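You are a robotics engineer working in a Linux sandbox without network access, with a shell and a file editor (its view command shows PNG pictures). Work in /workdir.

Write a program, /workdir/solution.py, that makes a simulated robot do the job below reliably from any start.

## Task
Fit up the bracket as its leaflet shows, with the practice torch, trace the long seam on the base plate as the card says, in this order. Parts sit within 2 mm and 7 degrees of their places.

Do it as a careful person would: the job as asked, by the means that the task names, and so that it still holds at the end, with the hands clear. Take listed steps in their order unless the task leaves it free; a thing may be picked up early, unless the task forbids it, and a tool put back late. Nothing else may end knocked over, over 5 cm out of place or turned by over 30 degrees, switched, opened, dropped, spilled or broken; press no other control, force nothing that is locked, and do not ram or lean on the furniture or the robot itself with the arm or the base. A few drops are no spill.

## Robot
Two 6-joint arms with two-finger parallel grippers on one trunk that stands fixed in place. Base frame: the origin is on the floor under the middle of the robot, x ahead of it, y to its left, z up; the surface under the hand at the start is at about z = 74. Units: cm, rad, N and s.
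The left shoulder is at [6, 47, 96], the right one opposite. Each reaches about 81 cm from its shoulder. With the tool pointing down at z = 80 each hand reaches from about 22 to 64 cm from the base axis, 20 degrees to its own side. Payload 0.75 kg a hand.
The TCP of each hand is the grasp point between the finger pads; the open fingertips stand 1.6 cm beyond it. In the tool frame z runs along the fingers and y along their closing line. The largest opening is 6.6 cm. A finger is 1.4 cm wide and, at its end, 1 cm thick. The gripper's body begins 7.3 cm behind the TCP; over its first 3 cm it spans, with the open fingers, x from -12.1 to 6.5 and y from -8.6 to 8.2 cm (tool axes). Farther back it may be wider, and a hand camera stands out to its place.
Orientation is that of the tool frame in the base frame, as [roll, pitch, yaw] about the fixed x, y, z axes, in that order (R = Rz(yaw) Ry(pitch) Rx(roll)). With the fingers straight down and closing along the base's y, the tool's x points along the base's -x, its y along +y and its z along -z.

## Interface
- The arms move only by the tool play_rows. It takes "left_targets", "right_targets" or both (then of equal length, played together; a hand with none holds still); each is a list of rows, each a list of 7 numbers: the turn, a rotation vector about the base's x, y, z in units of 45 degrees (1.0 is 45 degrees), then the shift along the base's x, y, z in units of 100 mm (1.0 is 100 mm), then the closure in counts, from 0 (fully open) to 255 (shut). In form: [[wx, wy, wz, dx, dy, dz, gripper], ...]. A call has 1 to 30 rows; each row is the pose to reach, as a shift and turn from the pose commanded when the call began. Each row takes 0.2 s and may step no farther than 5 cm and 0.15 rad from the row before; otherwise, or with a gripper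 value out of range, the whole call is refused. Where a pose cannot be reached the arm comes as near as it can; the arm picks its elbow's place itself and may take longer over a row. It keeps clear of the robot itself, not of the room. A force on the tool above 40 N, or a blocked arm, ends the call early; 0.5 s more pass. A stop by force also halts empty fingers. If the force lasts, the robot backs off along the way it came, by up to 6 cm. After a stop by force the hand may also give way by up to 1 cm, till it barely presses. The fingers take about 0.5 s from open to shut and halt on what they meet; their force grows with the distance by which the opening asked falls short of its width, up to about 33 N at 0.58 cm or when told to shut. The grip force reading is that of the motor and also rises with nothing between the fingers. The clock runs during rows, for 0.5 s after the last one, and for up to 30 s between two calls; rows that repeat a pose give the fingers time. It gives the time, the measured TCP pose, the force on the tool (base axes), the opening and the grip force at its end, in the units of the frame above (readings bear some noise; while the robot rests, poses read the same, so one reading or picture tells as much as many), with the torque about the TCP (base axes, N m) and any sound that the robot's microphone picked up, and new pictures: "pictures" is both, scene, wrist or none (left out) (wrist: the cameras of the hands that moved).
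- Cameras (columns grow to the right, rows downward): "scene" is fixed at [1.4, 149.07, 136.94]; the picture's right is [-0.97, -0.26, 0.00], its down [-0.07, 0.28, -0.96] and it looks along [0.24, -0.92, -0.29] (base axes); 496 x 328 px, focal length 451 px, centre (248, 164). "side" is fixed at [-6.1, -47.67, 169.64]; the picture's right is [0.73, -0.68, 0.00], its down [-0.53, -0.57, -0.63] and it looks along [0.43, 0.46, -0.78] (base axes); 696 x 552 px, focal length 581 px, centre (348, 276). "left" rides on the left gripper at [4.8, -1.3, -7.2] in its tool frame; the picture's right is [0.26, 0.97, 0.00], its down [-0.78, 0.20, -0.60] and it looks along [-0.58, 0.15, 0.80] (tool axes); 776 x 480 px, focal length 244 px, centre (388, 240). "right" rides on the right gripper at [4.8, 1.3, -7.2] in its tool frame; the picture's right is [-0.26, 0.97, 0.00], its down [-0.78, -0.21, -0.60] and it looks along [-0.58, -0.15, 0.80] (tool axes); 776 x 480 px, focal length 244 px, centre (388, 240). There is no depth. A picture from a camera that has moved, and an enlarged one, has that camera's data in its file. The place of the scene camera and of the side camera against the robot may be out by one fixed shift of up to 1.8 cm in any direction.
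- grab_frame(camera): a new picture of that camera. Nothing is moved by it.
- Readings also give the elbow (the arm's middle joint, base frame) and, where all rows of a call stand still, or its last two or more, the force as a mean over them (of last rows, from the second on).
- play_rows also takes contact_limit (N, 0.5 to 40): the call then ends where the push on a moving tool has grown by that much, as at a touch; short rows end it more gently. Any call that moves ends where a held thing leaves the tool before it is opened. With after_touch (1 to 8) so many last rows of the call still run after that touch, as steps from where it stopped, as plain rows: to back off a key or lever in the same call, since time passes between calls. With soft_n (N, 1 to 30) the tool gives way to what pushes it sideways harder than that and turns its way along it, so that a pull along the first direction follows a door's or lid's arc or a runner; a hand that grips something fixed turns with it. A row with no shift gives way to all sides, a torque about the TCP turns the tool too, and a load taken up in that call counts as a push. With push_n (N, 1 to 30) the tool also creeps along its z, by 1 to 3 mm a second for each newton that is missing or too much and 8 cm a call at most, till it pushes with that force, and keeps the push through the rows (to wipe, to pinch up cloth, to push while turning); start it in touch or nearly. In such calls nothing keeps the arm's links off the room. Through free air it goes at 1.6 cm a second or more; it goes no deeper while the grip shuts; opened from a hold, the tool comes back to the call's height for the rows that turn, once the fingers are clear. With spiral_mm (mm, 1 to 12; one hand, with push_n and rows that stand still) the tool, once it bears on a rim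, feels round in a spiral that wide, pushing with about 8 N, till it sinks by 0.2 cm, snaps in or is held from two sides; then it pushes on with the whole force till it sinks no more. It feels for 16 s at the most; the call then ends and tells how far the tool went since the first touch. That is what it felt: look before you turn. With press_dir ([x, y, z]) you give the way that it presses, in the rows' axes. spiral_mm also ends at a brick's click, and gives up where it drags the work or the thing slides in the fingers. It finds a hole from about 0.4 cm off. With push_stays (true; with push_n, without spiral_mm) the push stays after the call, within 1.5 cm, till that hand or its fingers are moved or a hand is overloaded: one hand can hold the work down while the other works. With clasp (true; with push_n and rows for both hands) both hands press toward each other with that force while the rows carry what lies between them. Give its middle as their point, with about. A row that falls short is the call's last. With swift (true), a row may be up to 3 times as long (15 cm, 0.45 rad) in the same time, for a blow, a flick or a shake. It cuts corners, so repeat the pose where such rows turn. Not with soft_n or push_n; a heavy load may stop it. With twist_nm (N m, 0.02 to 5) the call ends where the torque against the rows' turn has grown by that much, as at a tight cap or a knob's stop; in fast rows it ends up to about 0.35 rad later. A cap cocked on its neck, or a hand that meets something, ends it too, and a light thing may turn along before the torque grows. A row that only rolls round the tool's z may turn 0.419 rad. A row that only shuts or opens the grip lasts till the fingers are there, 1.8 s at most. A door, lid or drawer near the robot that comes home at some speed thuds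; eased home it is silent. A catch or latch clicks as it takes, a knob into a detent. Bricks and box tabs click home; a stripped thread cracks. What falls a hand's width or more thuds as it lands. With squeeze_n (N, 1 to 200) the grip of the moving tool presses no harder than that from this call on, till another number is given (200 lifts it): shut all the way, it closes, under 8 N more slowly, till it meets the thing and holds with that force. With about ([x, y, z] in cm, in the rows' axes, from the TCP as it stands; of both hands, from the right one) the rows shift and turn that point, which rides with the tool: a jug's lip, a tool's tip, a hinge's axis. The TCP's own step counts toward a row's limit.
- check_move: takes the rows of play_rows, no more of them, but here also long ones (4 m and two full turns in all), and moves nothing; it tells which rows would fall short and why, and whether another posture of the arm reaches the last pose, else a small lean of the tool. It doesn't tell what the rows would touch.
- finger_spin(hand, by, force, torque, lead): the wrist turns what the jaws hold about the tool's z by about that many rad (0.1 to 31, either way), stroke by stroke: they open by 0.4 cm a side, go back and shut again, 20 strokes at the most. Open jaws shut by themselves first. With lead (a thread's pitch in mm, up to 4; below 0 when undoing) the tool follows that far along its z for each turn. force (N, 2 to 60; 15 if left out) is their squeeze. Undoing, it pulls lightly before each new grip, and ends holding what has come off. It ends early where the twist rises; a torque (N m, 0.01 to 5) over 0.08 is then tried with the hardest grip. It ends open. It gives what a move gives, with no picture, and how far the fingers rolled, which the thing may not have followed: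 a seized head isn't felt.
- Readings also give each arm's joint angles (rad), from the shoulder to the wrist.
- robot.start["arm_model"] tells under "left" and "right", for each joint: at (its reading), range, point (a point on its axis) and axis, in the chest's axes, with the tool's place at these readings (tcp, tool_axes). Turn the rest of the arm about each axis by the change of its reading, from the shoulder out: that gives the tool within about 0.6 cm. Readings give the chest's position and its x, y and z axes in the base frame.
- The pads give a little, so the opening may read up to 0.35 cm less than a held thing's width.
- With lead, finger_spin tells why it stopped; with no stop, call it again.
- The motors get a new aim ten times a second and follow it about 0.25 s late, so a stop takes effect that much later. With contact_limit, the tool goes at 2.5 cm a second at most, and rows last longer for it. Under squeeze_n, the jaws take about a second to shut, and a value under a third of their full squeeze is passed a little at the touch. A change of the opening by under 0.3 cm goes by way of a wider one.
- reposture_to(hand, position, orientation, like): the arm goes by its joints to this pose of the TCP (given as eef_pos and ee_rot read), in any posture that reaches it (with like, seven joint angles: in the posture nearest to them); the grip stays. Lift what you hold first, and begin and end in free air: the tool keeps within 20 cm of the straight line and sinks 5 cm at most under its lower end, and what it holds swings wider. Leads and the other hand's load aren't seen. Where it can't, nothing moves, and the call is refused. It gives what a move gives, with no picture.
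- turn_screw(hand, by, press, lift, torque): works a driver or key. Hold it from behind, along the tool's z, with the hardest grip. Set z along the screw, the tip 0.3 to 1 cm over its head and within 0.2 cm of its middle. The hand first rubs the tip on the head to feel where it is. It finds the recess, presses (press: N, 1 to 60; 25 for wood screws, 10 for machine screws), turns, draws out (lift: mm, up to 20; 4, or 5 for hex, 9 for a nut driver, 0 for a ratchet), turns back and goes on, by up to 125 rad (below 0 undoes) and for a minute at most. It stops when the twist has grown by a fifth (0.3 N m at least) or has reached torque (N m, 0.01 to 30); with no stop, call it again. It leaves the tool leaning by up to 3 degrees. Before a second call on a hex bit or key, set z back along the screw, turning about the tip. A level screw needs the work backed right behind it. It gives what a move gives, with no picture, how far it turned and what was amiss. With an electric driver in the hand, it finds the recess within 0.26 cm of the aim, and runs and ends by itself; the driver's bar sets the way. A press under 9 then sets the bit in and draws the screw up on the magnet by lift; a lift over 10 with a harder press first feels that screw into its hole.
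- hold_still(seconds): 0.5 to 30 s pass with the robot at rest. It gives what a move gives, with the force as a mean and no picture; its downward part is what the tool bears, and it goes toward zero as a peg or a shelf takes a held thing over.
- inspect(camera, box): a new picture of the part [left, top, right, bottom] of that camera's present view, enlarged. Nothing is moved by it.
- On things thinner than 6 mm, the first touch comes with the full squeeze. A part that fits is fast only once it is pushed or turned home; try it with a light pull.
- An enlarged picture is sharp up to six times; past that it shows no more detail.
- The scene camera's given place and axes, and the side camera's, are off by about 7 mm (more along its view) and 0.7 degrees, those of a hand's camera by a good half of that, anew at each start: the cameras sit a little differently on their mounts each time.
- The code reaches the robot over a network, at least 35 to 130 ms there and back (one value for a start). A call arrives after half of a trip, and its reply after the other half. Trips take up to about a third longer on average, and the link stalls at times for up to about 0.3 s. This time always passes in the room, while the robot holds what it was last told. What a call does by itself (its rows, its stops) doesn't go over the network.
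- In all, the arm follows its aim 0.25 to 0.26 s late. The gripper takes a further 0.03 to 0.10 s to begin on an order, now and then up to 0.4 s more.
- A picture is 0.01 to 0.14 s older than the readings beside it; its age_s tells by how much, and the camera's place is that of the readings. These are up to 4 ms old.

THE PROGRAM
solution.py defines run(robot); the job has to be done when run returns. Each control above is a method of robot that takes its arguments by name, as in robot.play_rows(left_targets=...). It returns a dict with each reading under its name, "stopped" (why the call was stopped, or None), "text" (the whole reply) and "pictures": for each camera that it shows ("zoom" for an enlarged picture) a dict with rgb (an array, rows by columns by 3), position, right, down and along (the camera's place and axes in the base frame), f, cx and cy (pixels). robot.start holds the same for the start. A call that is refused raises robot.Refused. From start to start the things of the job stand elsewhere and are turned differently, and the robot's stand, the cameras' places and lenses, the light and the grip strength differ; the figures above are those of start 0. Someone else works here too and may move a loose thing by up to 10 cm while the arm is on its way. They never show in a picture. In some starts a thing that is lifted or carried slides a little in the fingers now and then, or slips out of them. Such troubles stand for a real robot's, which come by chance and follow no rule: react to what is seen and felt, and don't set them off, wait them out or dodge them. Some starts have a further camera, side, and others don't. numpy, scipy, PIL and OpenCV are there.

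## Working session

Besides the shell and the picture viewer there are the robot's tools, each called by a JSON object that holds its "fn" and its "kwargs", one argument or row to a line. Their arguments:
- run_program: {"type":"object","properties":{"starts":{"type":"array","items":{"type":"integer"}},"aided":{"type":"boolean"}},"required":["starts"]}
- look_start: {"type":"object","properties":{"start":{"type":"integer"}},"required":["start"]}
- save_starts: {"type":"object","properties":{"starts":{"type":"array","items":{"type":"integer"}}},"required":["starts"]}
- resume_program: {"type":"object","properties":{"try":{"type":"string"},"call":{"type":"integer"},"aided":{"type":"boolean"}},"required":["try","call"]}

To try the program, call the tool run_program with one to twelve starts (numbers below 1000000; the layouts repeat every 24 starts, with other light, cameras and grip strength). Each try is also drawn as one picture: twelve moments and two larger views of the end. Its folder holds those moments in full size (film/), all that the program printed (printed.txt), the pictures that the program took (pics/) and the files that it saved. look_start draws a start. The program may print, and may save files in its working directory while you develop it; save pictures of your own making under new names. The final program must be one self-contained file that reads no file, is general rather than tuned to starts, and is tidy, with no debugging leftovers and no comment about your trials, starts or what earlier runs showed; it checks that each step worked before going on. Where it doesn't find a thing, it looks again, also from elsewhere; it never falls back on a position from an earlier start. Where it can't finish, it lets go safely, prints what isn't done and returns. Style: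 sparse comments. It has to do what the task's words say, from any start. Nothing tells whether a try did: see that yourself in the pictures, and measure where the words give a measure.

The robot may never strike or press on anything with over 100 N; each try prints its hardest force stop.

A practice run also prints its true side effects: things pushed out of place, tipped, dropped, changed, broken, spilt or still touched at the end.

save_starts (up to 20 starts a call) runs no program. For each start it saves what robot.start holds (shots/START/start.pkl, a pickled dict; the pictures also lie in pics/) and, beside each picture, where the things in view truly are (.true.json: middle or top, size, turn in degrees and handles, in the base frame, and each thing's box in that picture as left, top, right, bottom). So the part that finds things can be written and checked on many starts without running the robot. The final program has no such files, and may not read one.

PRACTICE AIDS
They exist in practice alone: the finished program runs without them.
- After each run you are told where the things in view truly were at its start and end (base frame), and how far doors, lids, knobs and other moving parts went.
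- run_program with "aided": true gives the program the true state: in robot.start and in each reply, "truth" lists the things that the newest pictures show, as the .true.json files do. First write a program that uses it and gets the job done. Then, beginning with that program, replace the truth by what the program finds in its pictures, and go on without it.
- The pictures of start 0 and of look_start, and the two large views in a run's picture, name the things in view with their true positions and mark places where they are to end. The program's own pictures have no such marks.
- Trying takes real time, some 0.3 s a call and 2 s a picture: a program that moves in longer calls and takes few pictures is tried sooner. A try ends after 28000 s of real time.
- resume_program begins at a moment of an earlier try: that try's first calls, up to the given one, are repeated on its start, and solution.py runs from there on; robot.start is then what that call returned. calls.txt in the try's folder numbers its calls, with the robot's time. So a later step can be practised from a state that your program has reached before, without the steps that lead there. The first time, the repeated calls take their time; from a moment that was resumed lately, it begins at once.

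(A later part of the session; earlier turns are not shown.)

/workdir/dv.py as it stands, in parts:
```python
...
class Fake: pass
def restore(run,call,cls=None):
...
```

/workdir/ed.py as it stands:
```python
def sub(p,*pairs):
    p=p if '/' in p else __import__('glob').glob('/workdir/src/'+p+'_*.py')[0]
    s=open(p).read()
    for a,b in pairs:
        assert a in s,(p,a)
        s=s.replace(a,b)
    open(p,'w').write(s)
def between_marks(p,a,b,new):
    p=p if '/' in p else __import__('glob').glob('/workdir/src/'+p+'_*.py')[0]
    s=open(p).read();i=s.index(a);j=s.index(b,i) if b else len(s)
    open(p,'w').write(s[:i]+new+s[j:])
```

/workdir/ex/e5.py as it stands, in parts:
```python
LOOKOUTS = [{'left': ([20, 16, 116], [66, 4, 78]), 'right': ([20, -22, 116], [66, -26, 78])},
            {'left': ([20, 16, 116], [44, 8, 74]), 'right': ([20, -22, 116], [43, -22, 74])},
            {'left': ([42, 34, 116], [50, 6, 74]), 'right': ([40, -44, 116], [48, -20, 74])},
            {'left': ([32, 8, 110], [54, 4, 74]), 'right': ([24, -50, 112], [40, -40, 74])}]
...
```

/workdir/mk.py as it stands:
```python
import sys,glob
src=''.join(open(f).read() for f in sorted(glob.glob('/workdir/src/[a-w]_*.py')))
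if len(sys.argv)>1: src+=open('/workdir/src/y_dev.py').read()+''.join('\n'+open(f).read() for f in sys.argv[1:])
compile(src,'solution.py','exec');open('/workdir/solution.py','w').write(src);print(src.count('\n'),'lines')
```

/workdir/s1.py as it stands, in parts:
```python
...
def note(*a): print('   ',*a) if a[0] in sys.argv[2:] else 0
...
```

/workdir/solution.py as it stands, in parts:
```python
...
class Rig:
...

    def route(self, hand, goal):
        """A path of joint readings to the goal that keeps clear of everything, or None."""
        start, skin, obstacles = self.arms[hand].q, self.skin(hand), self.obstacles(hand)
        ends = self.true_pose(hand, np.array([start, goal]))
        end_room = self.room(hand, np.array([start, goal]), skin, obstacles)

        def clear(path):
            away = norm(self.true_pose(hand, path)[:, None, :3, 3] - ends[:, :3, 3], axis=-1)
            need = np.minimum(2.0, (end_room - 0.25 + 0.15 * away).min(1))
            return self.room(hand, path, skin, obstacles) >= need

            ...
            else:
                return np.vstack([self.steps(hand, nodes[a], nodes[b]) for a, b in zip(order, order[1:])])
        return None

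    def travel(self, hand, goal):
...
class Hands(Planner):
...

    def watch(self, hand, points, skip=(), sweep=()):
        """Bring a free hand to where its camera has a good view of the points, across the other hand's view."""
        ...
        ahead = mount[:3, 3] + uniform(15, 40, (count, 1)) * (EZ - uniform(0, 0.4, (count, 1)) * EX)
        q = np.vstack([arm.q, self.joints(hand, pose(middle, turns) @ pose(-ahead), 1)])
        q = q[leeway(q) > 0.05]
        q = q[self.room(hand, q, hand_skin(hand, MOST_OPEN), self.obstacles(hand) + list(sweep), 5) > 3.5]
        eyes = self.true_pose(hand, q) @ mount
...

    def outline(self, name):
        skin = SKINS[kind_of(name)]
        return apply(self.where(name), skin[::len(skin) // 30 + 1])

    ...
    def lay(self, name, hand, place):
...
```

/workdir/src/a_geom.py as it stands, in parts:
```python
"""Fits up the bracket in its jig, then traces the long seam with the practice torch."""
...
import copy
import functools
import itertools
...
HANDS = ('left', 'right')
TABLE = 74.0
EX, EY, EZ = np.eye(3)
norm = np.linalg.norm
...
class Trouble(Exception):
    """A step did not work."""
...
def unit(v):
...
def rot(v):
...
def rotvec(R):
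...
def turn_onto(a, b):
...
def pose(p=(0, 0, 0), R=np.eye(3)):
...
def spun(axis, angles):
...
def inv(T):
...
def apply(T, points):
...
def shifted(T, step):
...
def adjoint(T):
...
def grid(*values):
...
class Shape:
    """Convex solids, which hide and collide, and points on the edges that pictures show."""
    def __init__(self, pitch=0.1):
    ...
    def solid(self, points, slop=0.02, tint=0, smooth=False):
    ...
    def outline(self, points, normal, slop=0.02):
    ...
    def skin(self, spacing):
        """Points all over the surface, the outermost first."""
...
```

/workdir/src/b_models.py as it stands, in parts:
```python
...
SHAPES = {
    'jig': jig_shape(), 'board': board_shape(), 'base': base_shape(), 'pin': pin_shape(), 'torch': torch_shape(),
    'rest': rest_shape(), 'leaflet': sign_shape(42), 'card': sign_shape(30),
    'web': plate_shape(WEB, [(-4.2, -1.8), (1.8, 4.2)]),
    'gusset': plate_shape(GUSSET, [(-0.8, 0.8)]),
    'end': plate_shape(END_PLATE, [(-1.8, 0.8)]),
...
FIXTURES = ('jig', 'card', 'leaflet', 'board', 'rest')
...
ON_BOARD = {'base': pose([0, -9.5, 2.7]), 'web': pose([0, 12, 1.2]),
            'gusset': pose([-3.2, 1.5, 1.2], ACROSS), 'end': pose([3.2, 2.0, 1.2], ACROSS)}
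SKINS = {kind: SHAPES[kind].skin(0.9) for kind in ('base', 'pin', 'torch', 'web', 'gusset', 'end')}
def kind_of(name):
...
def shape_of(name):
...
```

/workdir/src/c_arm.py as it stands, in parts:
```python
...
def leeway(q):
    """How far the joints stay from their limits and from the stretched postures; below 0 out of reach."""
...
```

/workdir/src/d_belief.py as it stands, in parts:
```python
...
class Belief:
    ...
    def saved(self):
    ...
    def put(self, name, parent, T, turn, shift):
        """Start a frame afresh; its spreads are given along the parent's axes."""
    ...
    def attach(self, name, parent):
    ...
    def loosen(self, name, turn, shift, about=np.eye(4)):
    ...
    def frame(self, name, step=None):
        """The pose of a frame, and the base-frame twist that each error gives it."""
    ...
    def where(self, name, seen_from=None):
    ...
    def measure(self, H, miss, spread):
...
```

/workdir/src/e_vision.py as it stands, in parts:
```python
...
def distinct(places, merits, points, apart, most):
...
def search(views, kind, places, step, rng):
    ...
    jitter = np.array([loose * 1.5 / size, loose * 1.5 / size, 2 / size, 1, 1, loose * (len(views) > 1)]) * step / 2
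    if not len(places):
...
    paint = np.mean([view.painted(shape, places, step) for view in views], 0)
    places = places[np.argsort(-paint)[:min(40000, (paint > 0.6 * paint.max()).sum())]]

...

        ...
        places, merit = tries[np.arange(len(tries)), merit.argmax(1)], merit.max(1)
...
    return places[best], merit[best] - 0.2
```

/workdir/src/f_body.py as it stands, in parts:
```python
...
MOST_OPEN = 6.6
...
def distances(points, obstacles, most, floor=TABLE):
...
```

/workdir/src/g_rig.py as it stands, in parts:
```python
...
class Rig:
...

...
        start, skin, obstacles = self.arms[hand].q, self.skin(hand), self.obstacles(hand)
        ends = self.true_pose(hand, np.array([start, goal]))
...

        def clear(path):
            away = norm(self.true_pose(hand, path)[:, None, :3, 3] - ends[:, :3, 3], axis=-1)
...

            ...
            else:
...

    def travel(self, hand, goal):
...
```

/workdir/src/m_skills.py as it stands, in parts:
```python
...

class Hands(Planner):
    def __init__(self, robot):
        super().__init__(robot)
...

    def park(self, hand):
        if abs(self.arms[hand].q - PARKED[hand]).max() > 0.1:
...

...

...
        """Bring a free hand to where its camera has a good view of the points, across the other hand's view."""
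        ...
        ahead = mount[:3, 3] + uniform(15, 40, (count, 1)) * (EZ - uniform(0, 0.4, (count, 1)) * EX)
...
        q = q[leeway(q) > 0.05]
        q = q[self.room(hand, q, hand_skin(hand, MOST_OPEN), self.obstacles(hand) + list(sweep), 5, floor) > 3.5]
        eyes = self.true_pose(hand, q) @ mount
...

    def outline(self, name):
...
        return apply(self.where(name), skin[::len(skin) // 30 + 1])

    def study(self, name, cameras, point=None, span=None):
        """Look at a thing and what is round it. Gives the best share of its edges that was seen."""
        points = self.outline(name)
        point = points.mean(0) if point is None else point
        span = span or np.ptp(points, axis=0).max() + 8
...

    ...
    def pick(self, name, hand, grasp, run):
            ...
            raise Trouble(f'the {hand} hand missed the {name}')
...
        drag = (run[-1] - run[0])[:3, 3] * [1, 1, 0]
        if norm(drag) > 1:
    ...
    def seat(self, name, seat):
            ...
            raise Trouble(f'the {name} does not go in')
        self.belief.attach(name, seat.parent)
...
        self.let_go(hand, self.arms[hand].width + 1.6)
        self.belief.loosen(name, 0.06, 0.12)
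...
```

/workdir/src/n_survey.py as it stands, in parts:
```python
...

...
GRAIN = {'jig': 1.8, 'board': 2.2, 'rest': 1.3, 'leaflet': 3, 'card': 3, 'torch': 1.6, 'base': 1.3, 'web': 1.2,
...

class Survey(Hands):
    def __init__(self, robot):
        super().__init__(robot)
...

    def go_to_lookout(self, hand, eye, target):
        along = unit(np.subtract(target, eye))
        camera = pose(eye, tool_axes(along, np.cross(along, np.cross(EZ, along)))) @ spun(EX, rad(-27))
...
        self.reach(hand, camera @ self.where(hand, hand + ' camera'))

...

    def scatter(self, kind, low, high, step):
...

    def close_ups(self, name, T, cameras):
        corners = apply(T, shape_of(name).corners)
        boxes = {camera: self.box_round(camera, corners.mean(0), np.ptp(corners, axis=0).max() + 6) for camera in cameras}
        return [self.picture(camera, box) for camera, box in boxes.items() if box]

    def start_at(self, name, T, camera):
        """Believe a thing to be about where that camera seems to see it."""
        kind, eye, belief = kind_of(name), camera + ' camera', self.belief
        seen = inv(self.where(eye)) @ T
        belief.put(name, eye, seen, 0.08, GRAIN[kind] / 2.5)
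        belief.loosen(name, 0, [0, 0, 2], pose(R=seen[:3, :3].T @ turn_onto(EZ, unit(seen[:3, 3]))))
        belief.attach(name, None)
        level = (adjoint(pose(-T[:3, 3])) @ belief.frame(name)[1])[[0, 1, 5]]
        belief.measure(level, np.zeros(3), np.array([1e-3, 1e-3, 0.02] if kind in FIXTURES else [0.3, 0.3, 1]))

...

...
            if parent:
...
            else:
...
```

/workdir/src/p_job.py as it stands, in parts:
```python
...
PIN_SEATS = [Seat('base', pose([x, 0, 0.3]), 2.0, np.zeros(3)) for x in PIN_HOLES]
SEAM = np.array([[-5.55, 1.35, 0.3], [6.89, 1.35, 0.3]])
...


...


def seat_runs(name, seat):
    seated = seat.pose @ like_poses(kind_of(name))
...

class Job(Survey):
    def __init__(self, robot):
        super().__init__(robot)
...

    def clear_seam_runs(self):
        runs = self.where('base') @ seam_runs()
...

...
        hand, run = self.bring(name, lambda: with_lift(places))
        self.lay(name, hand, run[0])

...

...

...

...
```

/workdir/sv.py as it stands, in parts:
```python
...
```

View /tmp/a.png

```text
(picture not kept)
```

```bash
cd /workdir && python3 - <<'EOF'
from ed import *
between_marks('n','    def scatter(self',None,'''    def scatter(self, kind, low, high, step):
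        """Random ways for a thing to lie with its middle over a box, clear of what is known."""
        loose, rng, corners = kind not in FIXTURES, self.rng, SHAPES[kind].corners
        rests, turn = (np.array(RESTS[kind]), np.pi) if loose else (np.eye(4)[None], 1.0)
        size = norm(np.ptp(corners, axis=0))
        count = int(np.clip(np.prod(np.subtract(high, low)[:2]) * len(rests) * turn * size / step ** 3, 12000, 300000))
        leans = rng.normal(size=(3000, 3)) * (rng.uniform(size=(3000, 1)) < 0.3 * loose) * min(0.4, 3 / size)
        turns = spun(EZ, rng.uniform(-turn, turn, 3000) - np.pi / 2) @ pose(R=rot(leans)) @ rests[rng.integers(len(rests), size=3000)]
        turns[:, 2, 3] -= apply(turns, corners)[..., 2].min(1)
        places = shifted(turns[rng.integers(3000, size=count)], rng.uniform(low, high, (count, 3)))
        middles = apply(places, corners.mean(0))
        twins = [norm(middles - self.outline(name).mean(0), axis=1) > 1.7 for name in self.things if kind_of(name) == kind]
        return places[np.all([distances(middles, self.scenery(), 0, 0) > -0.5] + twins, 0)]

    def close_ups(self, name, T, cameras):
        corners = apply(T, shape_of(name).corners)
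        boxes = {camera: self.box_round(camera, corners.mean(0), np.ptp(corners, axis=0).max() + 6) for camera in cameras}
        return [self.picture(camera, box) for camera, box in boxes.items() if box]

    def start_at(self, name, T, camera):
        """Believe a thing to be about where that camera seems to see it."""
        kind, eye, belief = kind_of(name), camera + ' camera', self.belief
        seen = inv(self.where(eye)) @ T
        belief.put(name, eye, seen, 0.08, GRAIN[kind] / 2.5)
        belief.loosen(name, 0, [0, 0, 2], pose(R=seen[:3, :3].T @ turn_onto(EZ, unit(seen[:3, 3]))))
        belief.attach(name, None)
        level = (adjoint(pose(-T[:3, 3])) @ belief.frame(name)[1])[[0, 1, 5]]
        belief.measure(level, np.zeros(3), np.array([1e-3, 1e-3, 0.02] if kind in FIXTURES else [0.3, 0.3, 1]))

    def rests(self, name):
        """Whether a thing would stand on something without cutting into it."""
        return name in FIXTURES or -0.45 < distances(apply(self.where(name), SKINS[kind_of(name)]), self.scenery(), 1).min() < 0.6

    def adopt(self, name, options, pictures, parent=None):
        """Keep the pose that the pictures bear out best: two of them, or one for a known place on a parent.
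        Gives the best share that any picture had."""
        before, best, most = self.belief.saved(), (0, None), None
        for T in options if pictures else []:
            if parent:
                self.belief.put(name, parent, T, 0.03, 0.12)
            else:
                self.start_at(name, T, pictures[0].camera)
            shares = [self.observe(picture, [name]).get(name) for picture in pictures]
            shares = sorted((share for share in shares if share is not None), reverse=True)
            note('trial', name, self.where(name)[:3, 3], self.where(name)[2, :3], np.array(shares), self.rests(name))
            most = max(shares[:1] + [most or 0]) if shares else most
            borne = shares[:1] >= [0.62] if parent else shares[1:2] >= [0.5] and shares[0] >= 0.62 and self.rests(name)
            if borne and sum(shares) > best[0]:
                best = sum(shares), self.belief.saved()
            self.belief.restore(before)
        if best[0]:
            self.belief.restore(best[1])
            self.things.append(name)
        return most

    def find(self, name, overviews, cameras):
        """Search the overviews for a thing, then close-ups of the likeliest spots."""
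        kind, lift = kind_of(name), 0 if name in FIXTURES else 1.2
        step, far = GRAIN[kind], 92 if name in ('leaflet', 'card') else 72
        places = self.scatter(kind, [22, -66, TABLE], [far, 52, TABLE + lift], step)
        places, merits = search([self.clues(picture) for picture in overviews], kind, places, step, self.rng)
        note('search', name, [(T[:2, 3].round().tolist(), round(float(m), 2)) for T, m in zip(places, merits)][:5])
        middle = [SHAPES[kind].corners.mean(0)]
        for T in places[distinct(places, merits - max(0.16, 0.6 * merits[0]), middle, 3, 3)]:
            pictures, options = self.close_ups(name, T, cameras), [T]
            if lift and pictures:
                spot = np.r_[apply(T, CENTRE_OF_MASS[kind])[:2], TABLE + 1.4]
                near = self.scatter(kind, spot - [1.5, 1.5, 1.4], spot + [1.5, 1.5, 1.4], step / 2)
                options, fine = search([self.clues(picture) for picture in pictures], kind, near, step / 2, self.rng)
                note('fine', fine[:6])
                options = options[fine >= 0.8 * fine[0]][:4]
            share = self.adopt(name, options, pictures)
            if name in self.things:
                return
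            if (share or 0) >= 0.62:
                self.hints.setdefault(name, apply(T, middle)[0])

    def missing_at_home(self, name, cameras):
        """Look where a part was put, or where it belongs on the board. Tells whether it is seen not to be there."""
        if name in self.placed:
            parent, options = self.placed[name].parent, self.placed[name].pose[None]
        elif name in ON_BOARD and name not in self.taken:
            parent, options = 'board', ON_BOARD[name] @ HALF_TURNS[:{'base': 4, 'web': 1}.get(name, 2)]
        else:
            return True
        if parent not in self.things:
            return False
        share = self.adopt(name, options, self.close_ups(name, self.where(parent) @ options[0], cameras), parent)
        return share is not None and name not in self.things

    def forget(self, name):
        self.things.remove(name)
        self.hints[name] = apply(self.where(name), shape_of(name).corners.mean(0)) * [1, 1, 0] + (TABLE + 2) * EZ
        for child in [child for child in self.things if self.belief.parent[child] == name]:
            self.belief.attach(child, None)

    def look_round(self, doubted, insist):
        """From where the hands are: check the doubted things and search for the missing ones."""
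        overviews = [self.picture(camera) for camera in self.lenses if camera != 'scene']
        for picture in overviews[1::-1]:
            if 'jig' not in self.things:
                self.find('jig', [picture], sorted(self.lenses, key=lambda camera: camera != picture.camera))
        sure = [name for name in self.things if name in FIXTURES]
        overviews = [picture for picture in overviews if max(self.observe(picture, sure).values(), default=0) >= 0.5]
        cameras = [picture.camera for picture in overviews]
        for name in list(doubted):
            self.belief.loosen(name, 0.01 * (name not in FIXTURES), 0.1 * (name not in FIXTURES))
            share = self.study(name, cameras)
            if share is not None:
                doubted.remove(name)
                if share < 0.55:
                    self.forget(name)
        wanted = [name for name in FIXTURES + PARTS if name not in self.things and cameras]
        for name in [name for name in wanted if name in FIXTURES]:
            self.find(name, overviews, cameras)
        for name in [name for name in wanted if name in PARTS and (self.missing_at_home(name, cameras) or insist)]:
            if name not in self.things:
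                self.find(name, overviews, cameras)

    def survey(self):
        """Look over the table, from one place after another, till each thing is found or seen to be still there."""
        doubted = [name for name in self.things if name != 'jig' and self.belief.parent[name] not in HANDS]
        lookouts = itertools.cycle(LOOKOUTS)
        for attempt in range(10):
            hints = [name for name in self.hints if name in PARTS and name not in self.things]
            if hints and attempt % 2 and (attempt > 4 or {'card', 'leaflet'} <= set(self.things)):
                points = self.hints.pop(hints[0]) + grid((-4, 0, 4), (-4, 0, 4), (1,))
                for hand in HANDS:
                    self.watch(hand, points, floor=TABLE + 8, stay=False)
            else:
                for hand, (eye, target) in next(lookouts).items():
                    self.go_to_lookout(hand, eye, target)
            self.look_round(doubted, attempt > 3)
            missing = [name for name in FIXTURES + PARTS if name not in self.things]
            note('missing', missing, doubted)
            if not (missing + doubted if attempt < 4 else set(missing) & {'jig', *PARTS}):
                return
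        raise Trouble('not found: ' + ', '.join(missing))
''')
sub('n',("class Survey(Hands):\n","class Survey(Hands):\n    def __init__(self, robot):\n        super().__init__(robot)\n        self.hints = {}\n\n"),
("PARTS = ('web', 'end', 'gusset', 'torch', 'base', 'pin 0', 'pin 1')","PARTS = ('torch', 'base', 'web', 'end', 'gusset', 'pin 0', 'pin 1')"),
("        self.reach(hand, camera @","        if not self.held(hand) and self.arms[hand].width < MOST_OPEN - 0.5:\n            self.shape_hand(hand, MOST_OPEN)\n        self.reach(hand, camera @"))
sub('e',("best = distinct(places, merit, points, 2 * step, 10)","best = distinct(places, merit, points, 2 * step, 20)"),
("    paint = np.mean([view.painted","    if not len(places):\n        return np.eye(4)[None], np.zeros(1)\n    paint = np.mean([view.painted"))
sub('m',("class Hands(Planner):\n","class Hands(Planner):\n    def __init__(self, robot):\n        super().__init__(robot)\n        self.taken, self.placed = set(), {}\n\n"),
("def watch(self, hand, points, skip=(), sweep=()):","def watch(self, hand, points, skip=(), sweep=(), floor=TABLE, stay=True):"),
("q = np.vstack([arm.q, self.joints(hand, pose(middle, turns) @ pose(-ahead), 1)])","q = np.vstack([arm.q] * stay + [self.joints(hand, pose(middle, turns) @ pose(-ahead), 1)])"),
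("self.obstacles(hand) + list(sweep), 5) > 3.5]","self.obstacles(hand) + list(sweep), 5, floor) > 3.5]"),
("        points = self.outline(name)\n        point = points.mean(0)","        points = self.outline(name)\n        point = points.mean(0)"),
("        skin = SKINS[kind_of(name)]\n        return apply(self.where(name), skin[::","        skin = SKINS.get(kind_of(name), shape_of(name).corners)\n        return apply(self.where(name), skin[::"),
("        drag = (run[-1] - run[0])","        self.taken.add(name)\n        self.placed.pop(name, None)\n        drag = (run[-1] - run[0])"),
("        self.belief.attach(name, seat.parent)\n","        self.belief.attach(name, seat.parent)\n        self.placed[name] = seat\n"))
sub('g',("    def route(self, hand, goal):","    def route(self, hand, goal, berth=3.0):"),
("""            need = np.minimum(2.0, (end_room - 0.25 + 0.15 * away).min(1))
            return self.room(hand, path, skin, obstacles) >= need""","""            need = np.minimum(berth, (end_room - 0.25 + 0.08 * berth * away).min(1))
            return self.room(hand, path, skin, obstacles, berth) >= need - 1e-3"""),
("end_room = self.room(hand, np.array([start, goal]), skin, obstacles)","end_room = self.room(hand, np.array([start, goal]), skin, obstacles, berth)"),
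("""                return np.vstack([self.steps(hand, nodes[a], nodes[b]) for a, b in zip(order, order[1:])])
        return None
""","""                path = np.vstack([start] + [self.steps(hand, nodes[a], nodes[b]) for a, b in zip(order, order[1:])])
                room = self.room(hand, path, skin, obstacles, 5)
                rows = np.r_[0, np.cumsum(5 / np.minimum(room[1:], room[:-1]).clip(1.5, 5))]
                at = np.linspace(0, rows[-1], int(rows[-1]) + 2)[1:]
                return np.stack([np.interp(at, rows, angles) for angles in path.T], 1)
        return self.route(hand, goal, 1.4) if berth > 1.4 else None
"""),
('"""A path of joint readings to the goal that keeps clear of everything, or None."""','"""A path of joint readings to the goal that keeps clear of everything and slows near things, or None."""'))
between_marks('p','    def put_down(',None,'''    def put_down(self, name, home=None):
        """Lay a thing back where it was, if the hand can do that directly, or else on a free part of the table."""
        if home is not None:
            step, cost = self.plan(name, with_lift(home[None]))
            if step.action == 'finish' and np.isfinite(cost):
                return self.lay(name, step.hand, home)
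        places = self.free_places(name)
        hand, run = self.bring(name, lambda: with_lift(places))
        self.lay(name, hand, run[0])

    def height_in(self, name, seat):
        """How high a part stands over its seat; infinite where it is not in it."""
        if self.belief.parent[name] in HANDS:
            return np.inf
        T = inv(seat.pose) @ self.where(name, seat.parent)
        turn = np.arccos(min(T[2, 2], 1)) if kind_of(name) == 'pin' else norm(rotvec(T[:3, :3]))
        if norm(T[:2, 3]) > 0.3 or turn > 0.2 or abs(T[2, 3]) > 1.6:
            return np.inf
        return max(apply(T, x * EX)[2] for x in shape_of(name).corners[:, 0])

    def seated(self, name):
        return any(self.height_in(name, seat) < 0.25 for seat in seats_of(name))

    def make_way(self, name):
        """Take off the jig the loose things that are in a part's way."""
        space = [(OVER_JIG, self.where('jig'))]
        for thing in PARTS:
            if thing != name and (thing == 'torch' or min(self.height_in(thing, seat) for seat in seats_of(thing)) > 2):
                if distances(apply(self.where(thing), SKINS[kind_of(thing)]), space, 1, 0).min() < 0:
                    self.put_down(thing)

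    def fit_pin(self):
        """Press home a pin that stands in its hole, or else set the one that is easier to start with."""
        pins, holes = [name for name in PARTS if kind_of(name) == 'pin'], list(PIN_SEATS)
        for name, seat in itertools.product(list(pins), PIN_SEATS):
            if self.height_in(name, seat) < 2:
                if not self.seated(name):
                    return self.press(name)
                pins.remove(name)
                holes = [hole for hole in holes if hole is not seat]
        costs = np.array([[min(self.plan(name, self.where('base') @ seat_runs(name, seat))[1], 99) for seat in holes] for name in pins])
        i, j = np.unravel_index((1.01 * costs + costs[::-1, ::-1]).argmin(), costs.shape)
        self.make_way(pins[i])
        self.seat(pins[i], holes[j])

    def undone(self):
        steps = [name for name in ORDER if name not in self.things or not self.seated(name)]
        return steps + ['seam'] * (not self.traced)

    def next_step(self):
        step = self.undone()[0]
        note('STEP', step)
        self.traced = False
        for name in filter(None, map(self.held, HANDS)):
            if kind_of(name) != {'seam': 'torch'}.get(step, kind_of(step)):
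                self.put_down(name)
        if step == 'seam':
            home = None if self.belief.parent['torch'] in HANDS else self.where('torch')
            self.trace()
            self.traced = True
            self.put_down('torch', home)
        elif kind_of(step) == 'pin':
            self.fit_pin()
        else:
            self.make_way(step)
            self.seat(step, SEATS[step])

    def draw_back(self):
        """After a mishap: open the hands that hold nothing, and raise both from what they are near."""
        for hand, arm in self.arms.items():
            if self.room(hand, arm.q[None], self.skin(hand), self.obstacles(hand)) < 1:
                with contextlib.suppress(Trouble):
                    self.slide(hand, shifted(self.where(hand), LIFT * EZ) if self.held(hand) else backed(self.where(hand)), 0.5)

    def work(self):
        for hand in HANDS:
            self.go_to_lookout(hand, *LOOKOUTS[0][hand])
            self.calibrate(hand)
        for _ in range(12):
            try:
                self.survey()
                if not self.undone() and not any(map(self.held, HANDS)):
                    return
                for _ in range(10):
                    if self.undone():
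                        self.next_step()
                for name in filter(None, map(self.held, HANDS)):
                    self.put_down(name)
            except Trouble as trouble:
                note('TROUBLE', repr(trouble))
                self.draw_back()
''')
sub('p',("class Job(Survey):\n","class Job(Survey):\n    def __init__(self, robot):\n        super().__init__(robot)\n        self.traced = False\n\n"),
("def seat_runs(","ORDER = ('base', 'pin 0', 'pin 1', 'web', 'gusset', 'end')\nOVER_JIG = Shape().solid(grid((-13, 13), (-5.2, 5.2), (1.2, 12)), None)\n\n\ndef seats_of(name):\n    return PIN_SEATS if kind_of(name) == 'pin' else [SEATS[name]]\n\n\ndef seat_runs("),
("1.35, 0.3]])\n\n\nORDER","1.35, 0.3]])\nORDER"))
sub('a',("import copy\n","import contextlib\nimport copy\n"))
EOF
cat > ex/e6.py <<'EOF'
def report(r):
    for n in r.things: note('AT',n,apply(r.where(n),(shape_of(n).corners.min(0)+shape_of(n).corners.max(0))/2),'z',r.where(n)[2,:3],'yaw',round(np.degrees(np.arctan2(*r.where(n)[1::-1,0]))))
def body(robot):
    r=Job(robot)
    if robot.start['left_eef_pos'][1]>40: r.lenses.pop('side',0)
    for hand in HANDS:
        r.go_to_lookout(hand, *LOOKOUTS[0][hand]); r.calibrate(hand)
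    try: r.survey()
    finally: report(r)
def run(robot): harness(robot,body)
EOF
python3 - <<'EOF'
from dv import *
f=Fake();f.start=start(22);r=Job(f)
r.reach=lambda h,T:print(h,T[:3,3],leeway(r.joints(h,T)))
for v in LOOKOUTS:
    for h in HANDS: r.go_to_lookout(h,*v[h])
EOF
python3 s1.py 1,3 trial | cut -c1-150; python3 mk.py ex/e6.py
```

```text
left [ 23.72   8.46 114.38] 0.6533459899289626
right [ 24.12 -18.39 114.04] 0.5928834637792331
left [ 27.34  24.82 111.12] 0.7306953992846603
right [ 30.35  -3.8  111.53] 0.7143059130264304
left [ 27.35  -0.47 113.77] 0.6717957672472941
right [ 28.   -36.53 112.31] 0.5595110491167072
left [ 44.95  27.39 110.84] 0.6866974422312866
right [ 42.62 -37.53 110.6 ] 0.6116209859869226
left [ 39.6    9.37 107.43] 0.742144791341868
right [ 22.11 -19.96 105.08] 0.8409889245259397
    trial jig [ 56.47 -24.54  74.  ] [0. 0. 1.] [0.76 0.71] True
    trial card [ 70.81 -44.44  74.  ] [-0. -0.  1.] [0.95 0.92] True
    trial leaflet [84.22 -3.13 74.01] [ 0. -0.  1.] [0.97 0.92] True
    trial board [51.36  4.85 74.  ] [ 0. -0.  1.] [0.69 0.63] True
    trial rest [ 41.71 -48.16  74.  ] [ 0. -0.  1.] [0.87 0.64] True
    trial base [41.95  4.22 76.72] [-0.   -0.02  1.  ] [0.9  0.86] True
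    trial base [41.96  4.23 76.68] [0.01 0.01 1.  ] [0.71 0.65] True
    trial base [41.96  4.22 76.7 ] [-0.    0.02 -1.  ] [0.75 0.71] True
    trial base [41.97  4.2  76.69] [ 0.01 -0.01 -1.  ] [0.78 0.74] True
    trial web [63.38  5.56 75.1 ] [-0. -0.  1.] [0.74] False
    trial end [53.59  1.72 75.21] [0.01 0.   1.  ] [0.72 0.68] False
    trial end [53.65  1.77 75.15] [0.02 0.   1.  ] [0.59 0.58] False
    trial gusset [52.77  8.14 75.12] [-0.    0.01  1.  ] [0.75 0.71] False
    trial gusset [52.79  8.15 75.2 ] [ 0.01 -0.    1.  ] [0.57 0.33] False
    trial torch [ 38.68 -31.81  75.37] [-1.   -0.   -0.04] [0.78 0.71] True
    trial torch [ 38.69 -31.84  75.37] [-1.   -0.01 -0.05] [0.78 0.73] True
    trial torch [ 38.67 -31.9   75.38] [-1.   -0.   -0.05] [0.8  0.71] True
    trial torch [ 38.63 -31.85  75.39] [-1.   -0.01 -0.05] [0.78 0.7 ] True
    trial pin 0 [ 43.24 -35.78  76.46] [0.27 0.01 0.96] [0.96] False
    trial pin 0 [ 43.09 -35.69  78.09] [0.81 0.08 0.58] [0.94] False
    trial pin 0 [ 42.17 -35.09  78.31] [-0.18  0.24  0.95] [0.95] False
    trial pin 0 [ 43.53 -35.97  77.32] [-0.79  0.18  0.58] [0.96] False
    trial pin 0 [ 46.16 -12.39  78.34] [ 0.02 -0.26 -0.97] [0.8] False
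    trial pin 0 [ 45.62 -12.56  77.83] [0.25 0.15 0.96] [0.91] False
    trial pin 0 [ 46.49 -12.27  76.13] [ 0.05 -0.    1.  ] [0.9] True
    trial pin 0 [ 46.58 -12.23  77.56] [-0.17 -0.23 -0.96] [0.76] False
    trial pin 0 [ 24.03 -63.35  75.11] [-0.94 -0.23  0.24] [0.58] True
    trial pin 0 [ 23.48 -61.84  75.76] [-0.95 -0.23 -0.2 ] [0.47] True
    trial pin 0 [ 24.18 -62.73  75.39] [-0.95  0.03  0.32] [0.57] True
    trial pin 0 [ 23.87 -63.43  74.9 ] [-0.96 -0.05 -0.28] [0.49] False
    trial pin 1 [ 43.58 -35.98  77.07] [-0.24  0.09 -0.97] [0.77] False
    trial pin 1 [ 43.26 -35.82  77.74] [-0.79 -0.16  0.59] [0.95] False
    trial pin 1 [ 43.52 -35.84  75.97] [0.17 0.16 0.97] [0.94] True
    trial pin 1 [ 44.26 -36.34  76.24] [-0.73  0.39  0.57] [0.96] False
    trial pin 1 [ 46.29 -12.37  76.82] [-0.    0.26  0.97] [0.91] False
    trial pin 1 [ 44.63 -12.93  79.39] [0.28 0.16 0.95] [0.89] False
    trial pin 1 [ 45.34 -12.65  78.29] [-0.2  -0.16  0.97] [0.9] False
    trial pin 1 [ 46.79 -12.12  77.38] [-0.68  0.43  0.6 ] [0.84] False
    trial pin 1 [ 23.51 -63.14  75.2 ] [-0.94  0.01  0.34] [0.57] True
    trial pin 1 [ 23.52 -62.17  75.67] [-0.91 -0.33 -0.26] [0.45] True
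    trial pin 1 [ 24.3  -63.45  75.05] [-0.97  0.19  0.16] [0.56] True
    trial pin 1 [ 25.19 -62.64  75.44] [ 0.15 -0.88  0.45] [0.6] True
2226 linesTraceback (most recent call last):
  File "/workdir/s1.py", line 12, in <module>
    try: r.survey()
         ~~~~~~~~^^
  File "/workdir/src/n_survey.py", line 172, in survey
    self.watch(hand, points, floor=TABLE + 8, stay=False)
    ~~~~~~~~~~^^^^^^^^^^^^^^^^^^^^^^^^^^^^^^^^^^^^^^^^^^^
  File "/workdir/src/m_skills.py", line 67, in watch
    self.play(hand, path)
    ~~~~~~~~~^^^^^^^^^^^^
  File "/workdir/src/g_rig.py", line 141, in play
    reply = self.robot.play_rows(**{hand + '_targets': rows.tolist()}, **options)
            ^^^^^^^^^^^^^^^^^^^^
AttributeError: 'Fake' object has no attribute 'play_rows'
```

```bash
cd /workdir; ls; ls src ex; wc -l src/*
```

```text
dims.py
dv.py
ed.py
ex
fr.py
jl.py
mk.py
ov.py
pics
runs
s1.py
shots
solution.py
src
start0
sv.py
t1.py
t2.py
t3.py
t4.py
t5.py
t6.py
t7.py
t8.py
tools.py
tor.py
z.py
ex:
e1.py
e1b.py
e2.py
e3.py
e4.py
e5.py
e6.py

src:
a_geom.py
b_models.py
c_arm.py
d_belief.py
e_vision.py
f_body.py
g_rig.py
h_eyes.py
j_grasps.py
k_plan.py
m_skills.py
n_survey.py
p_job.py
x_base.py
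y_dev.py
   199 src/a_geom.py
   137 src/b_models.py
   122 src/c_arm.py
    93 src/d_belief.py
   281 src/e_vision.py
    53 src/f_body.py
   260 src/g_rig.py
    68 src/h_eyes.py
    85 src/j_grasps.py
   165 src/k_plan.py
   267 src/m_skills.py
   181 src/n_survey.py
   175 src/p_job.py
    39 src/x_base.py
   129 src/y_dev.py
  2254 total
```

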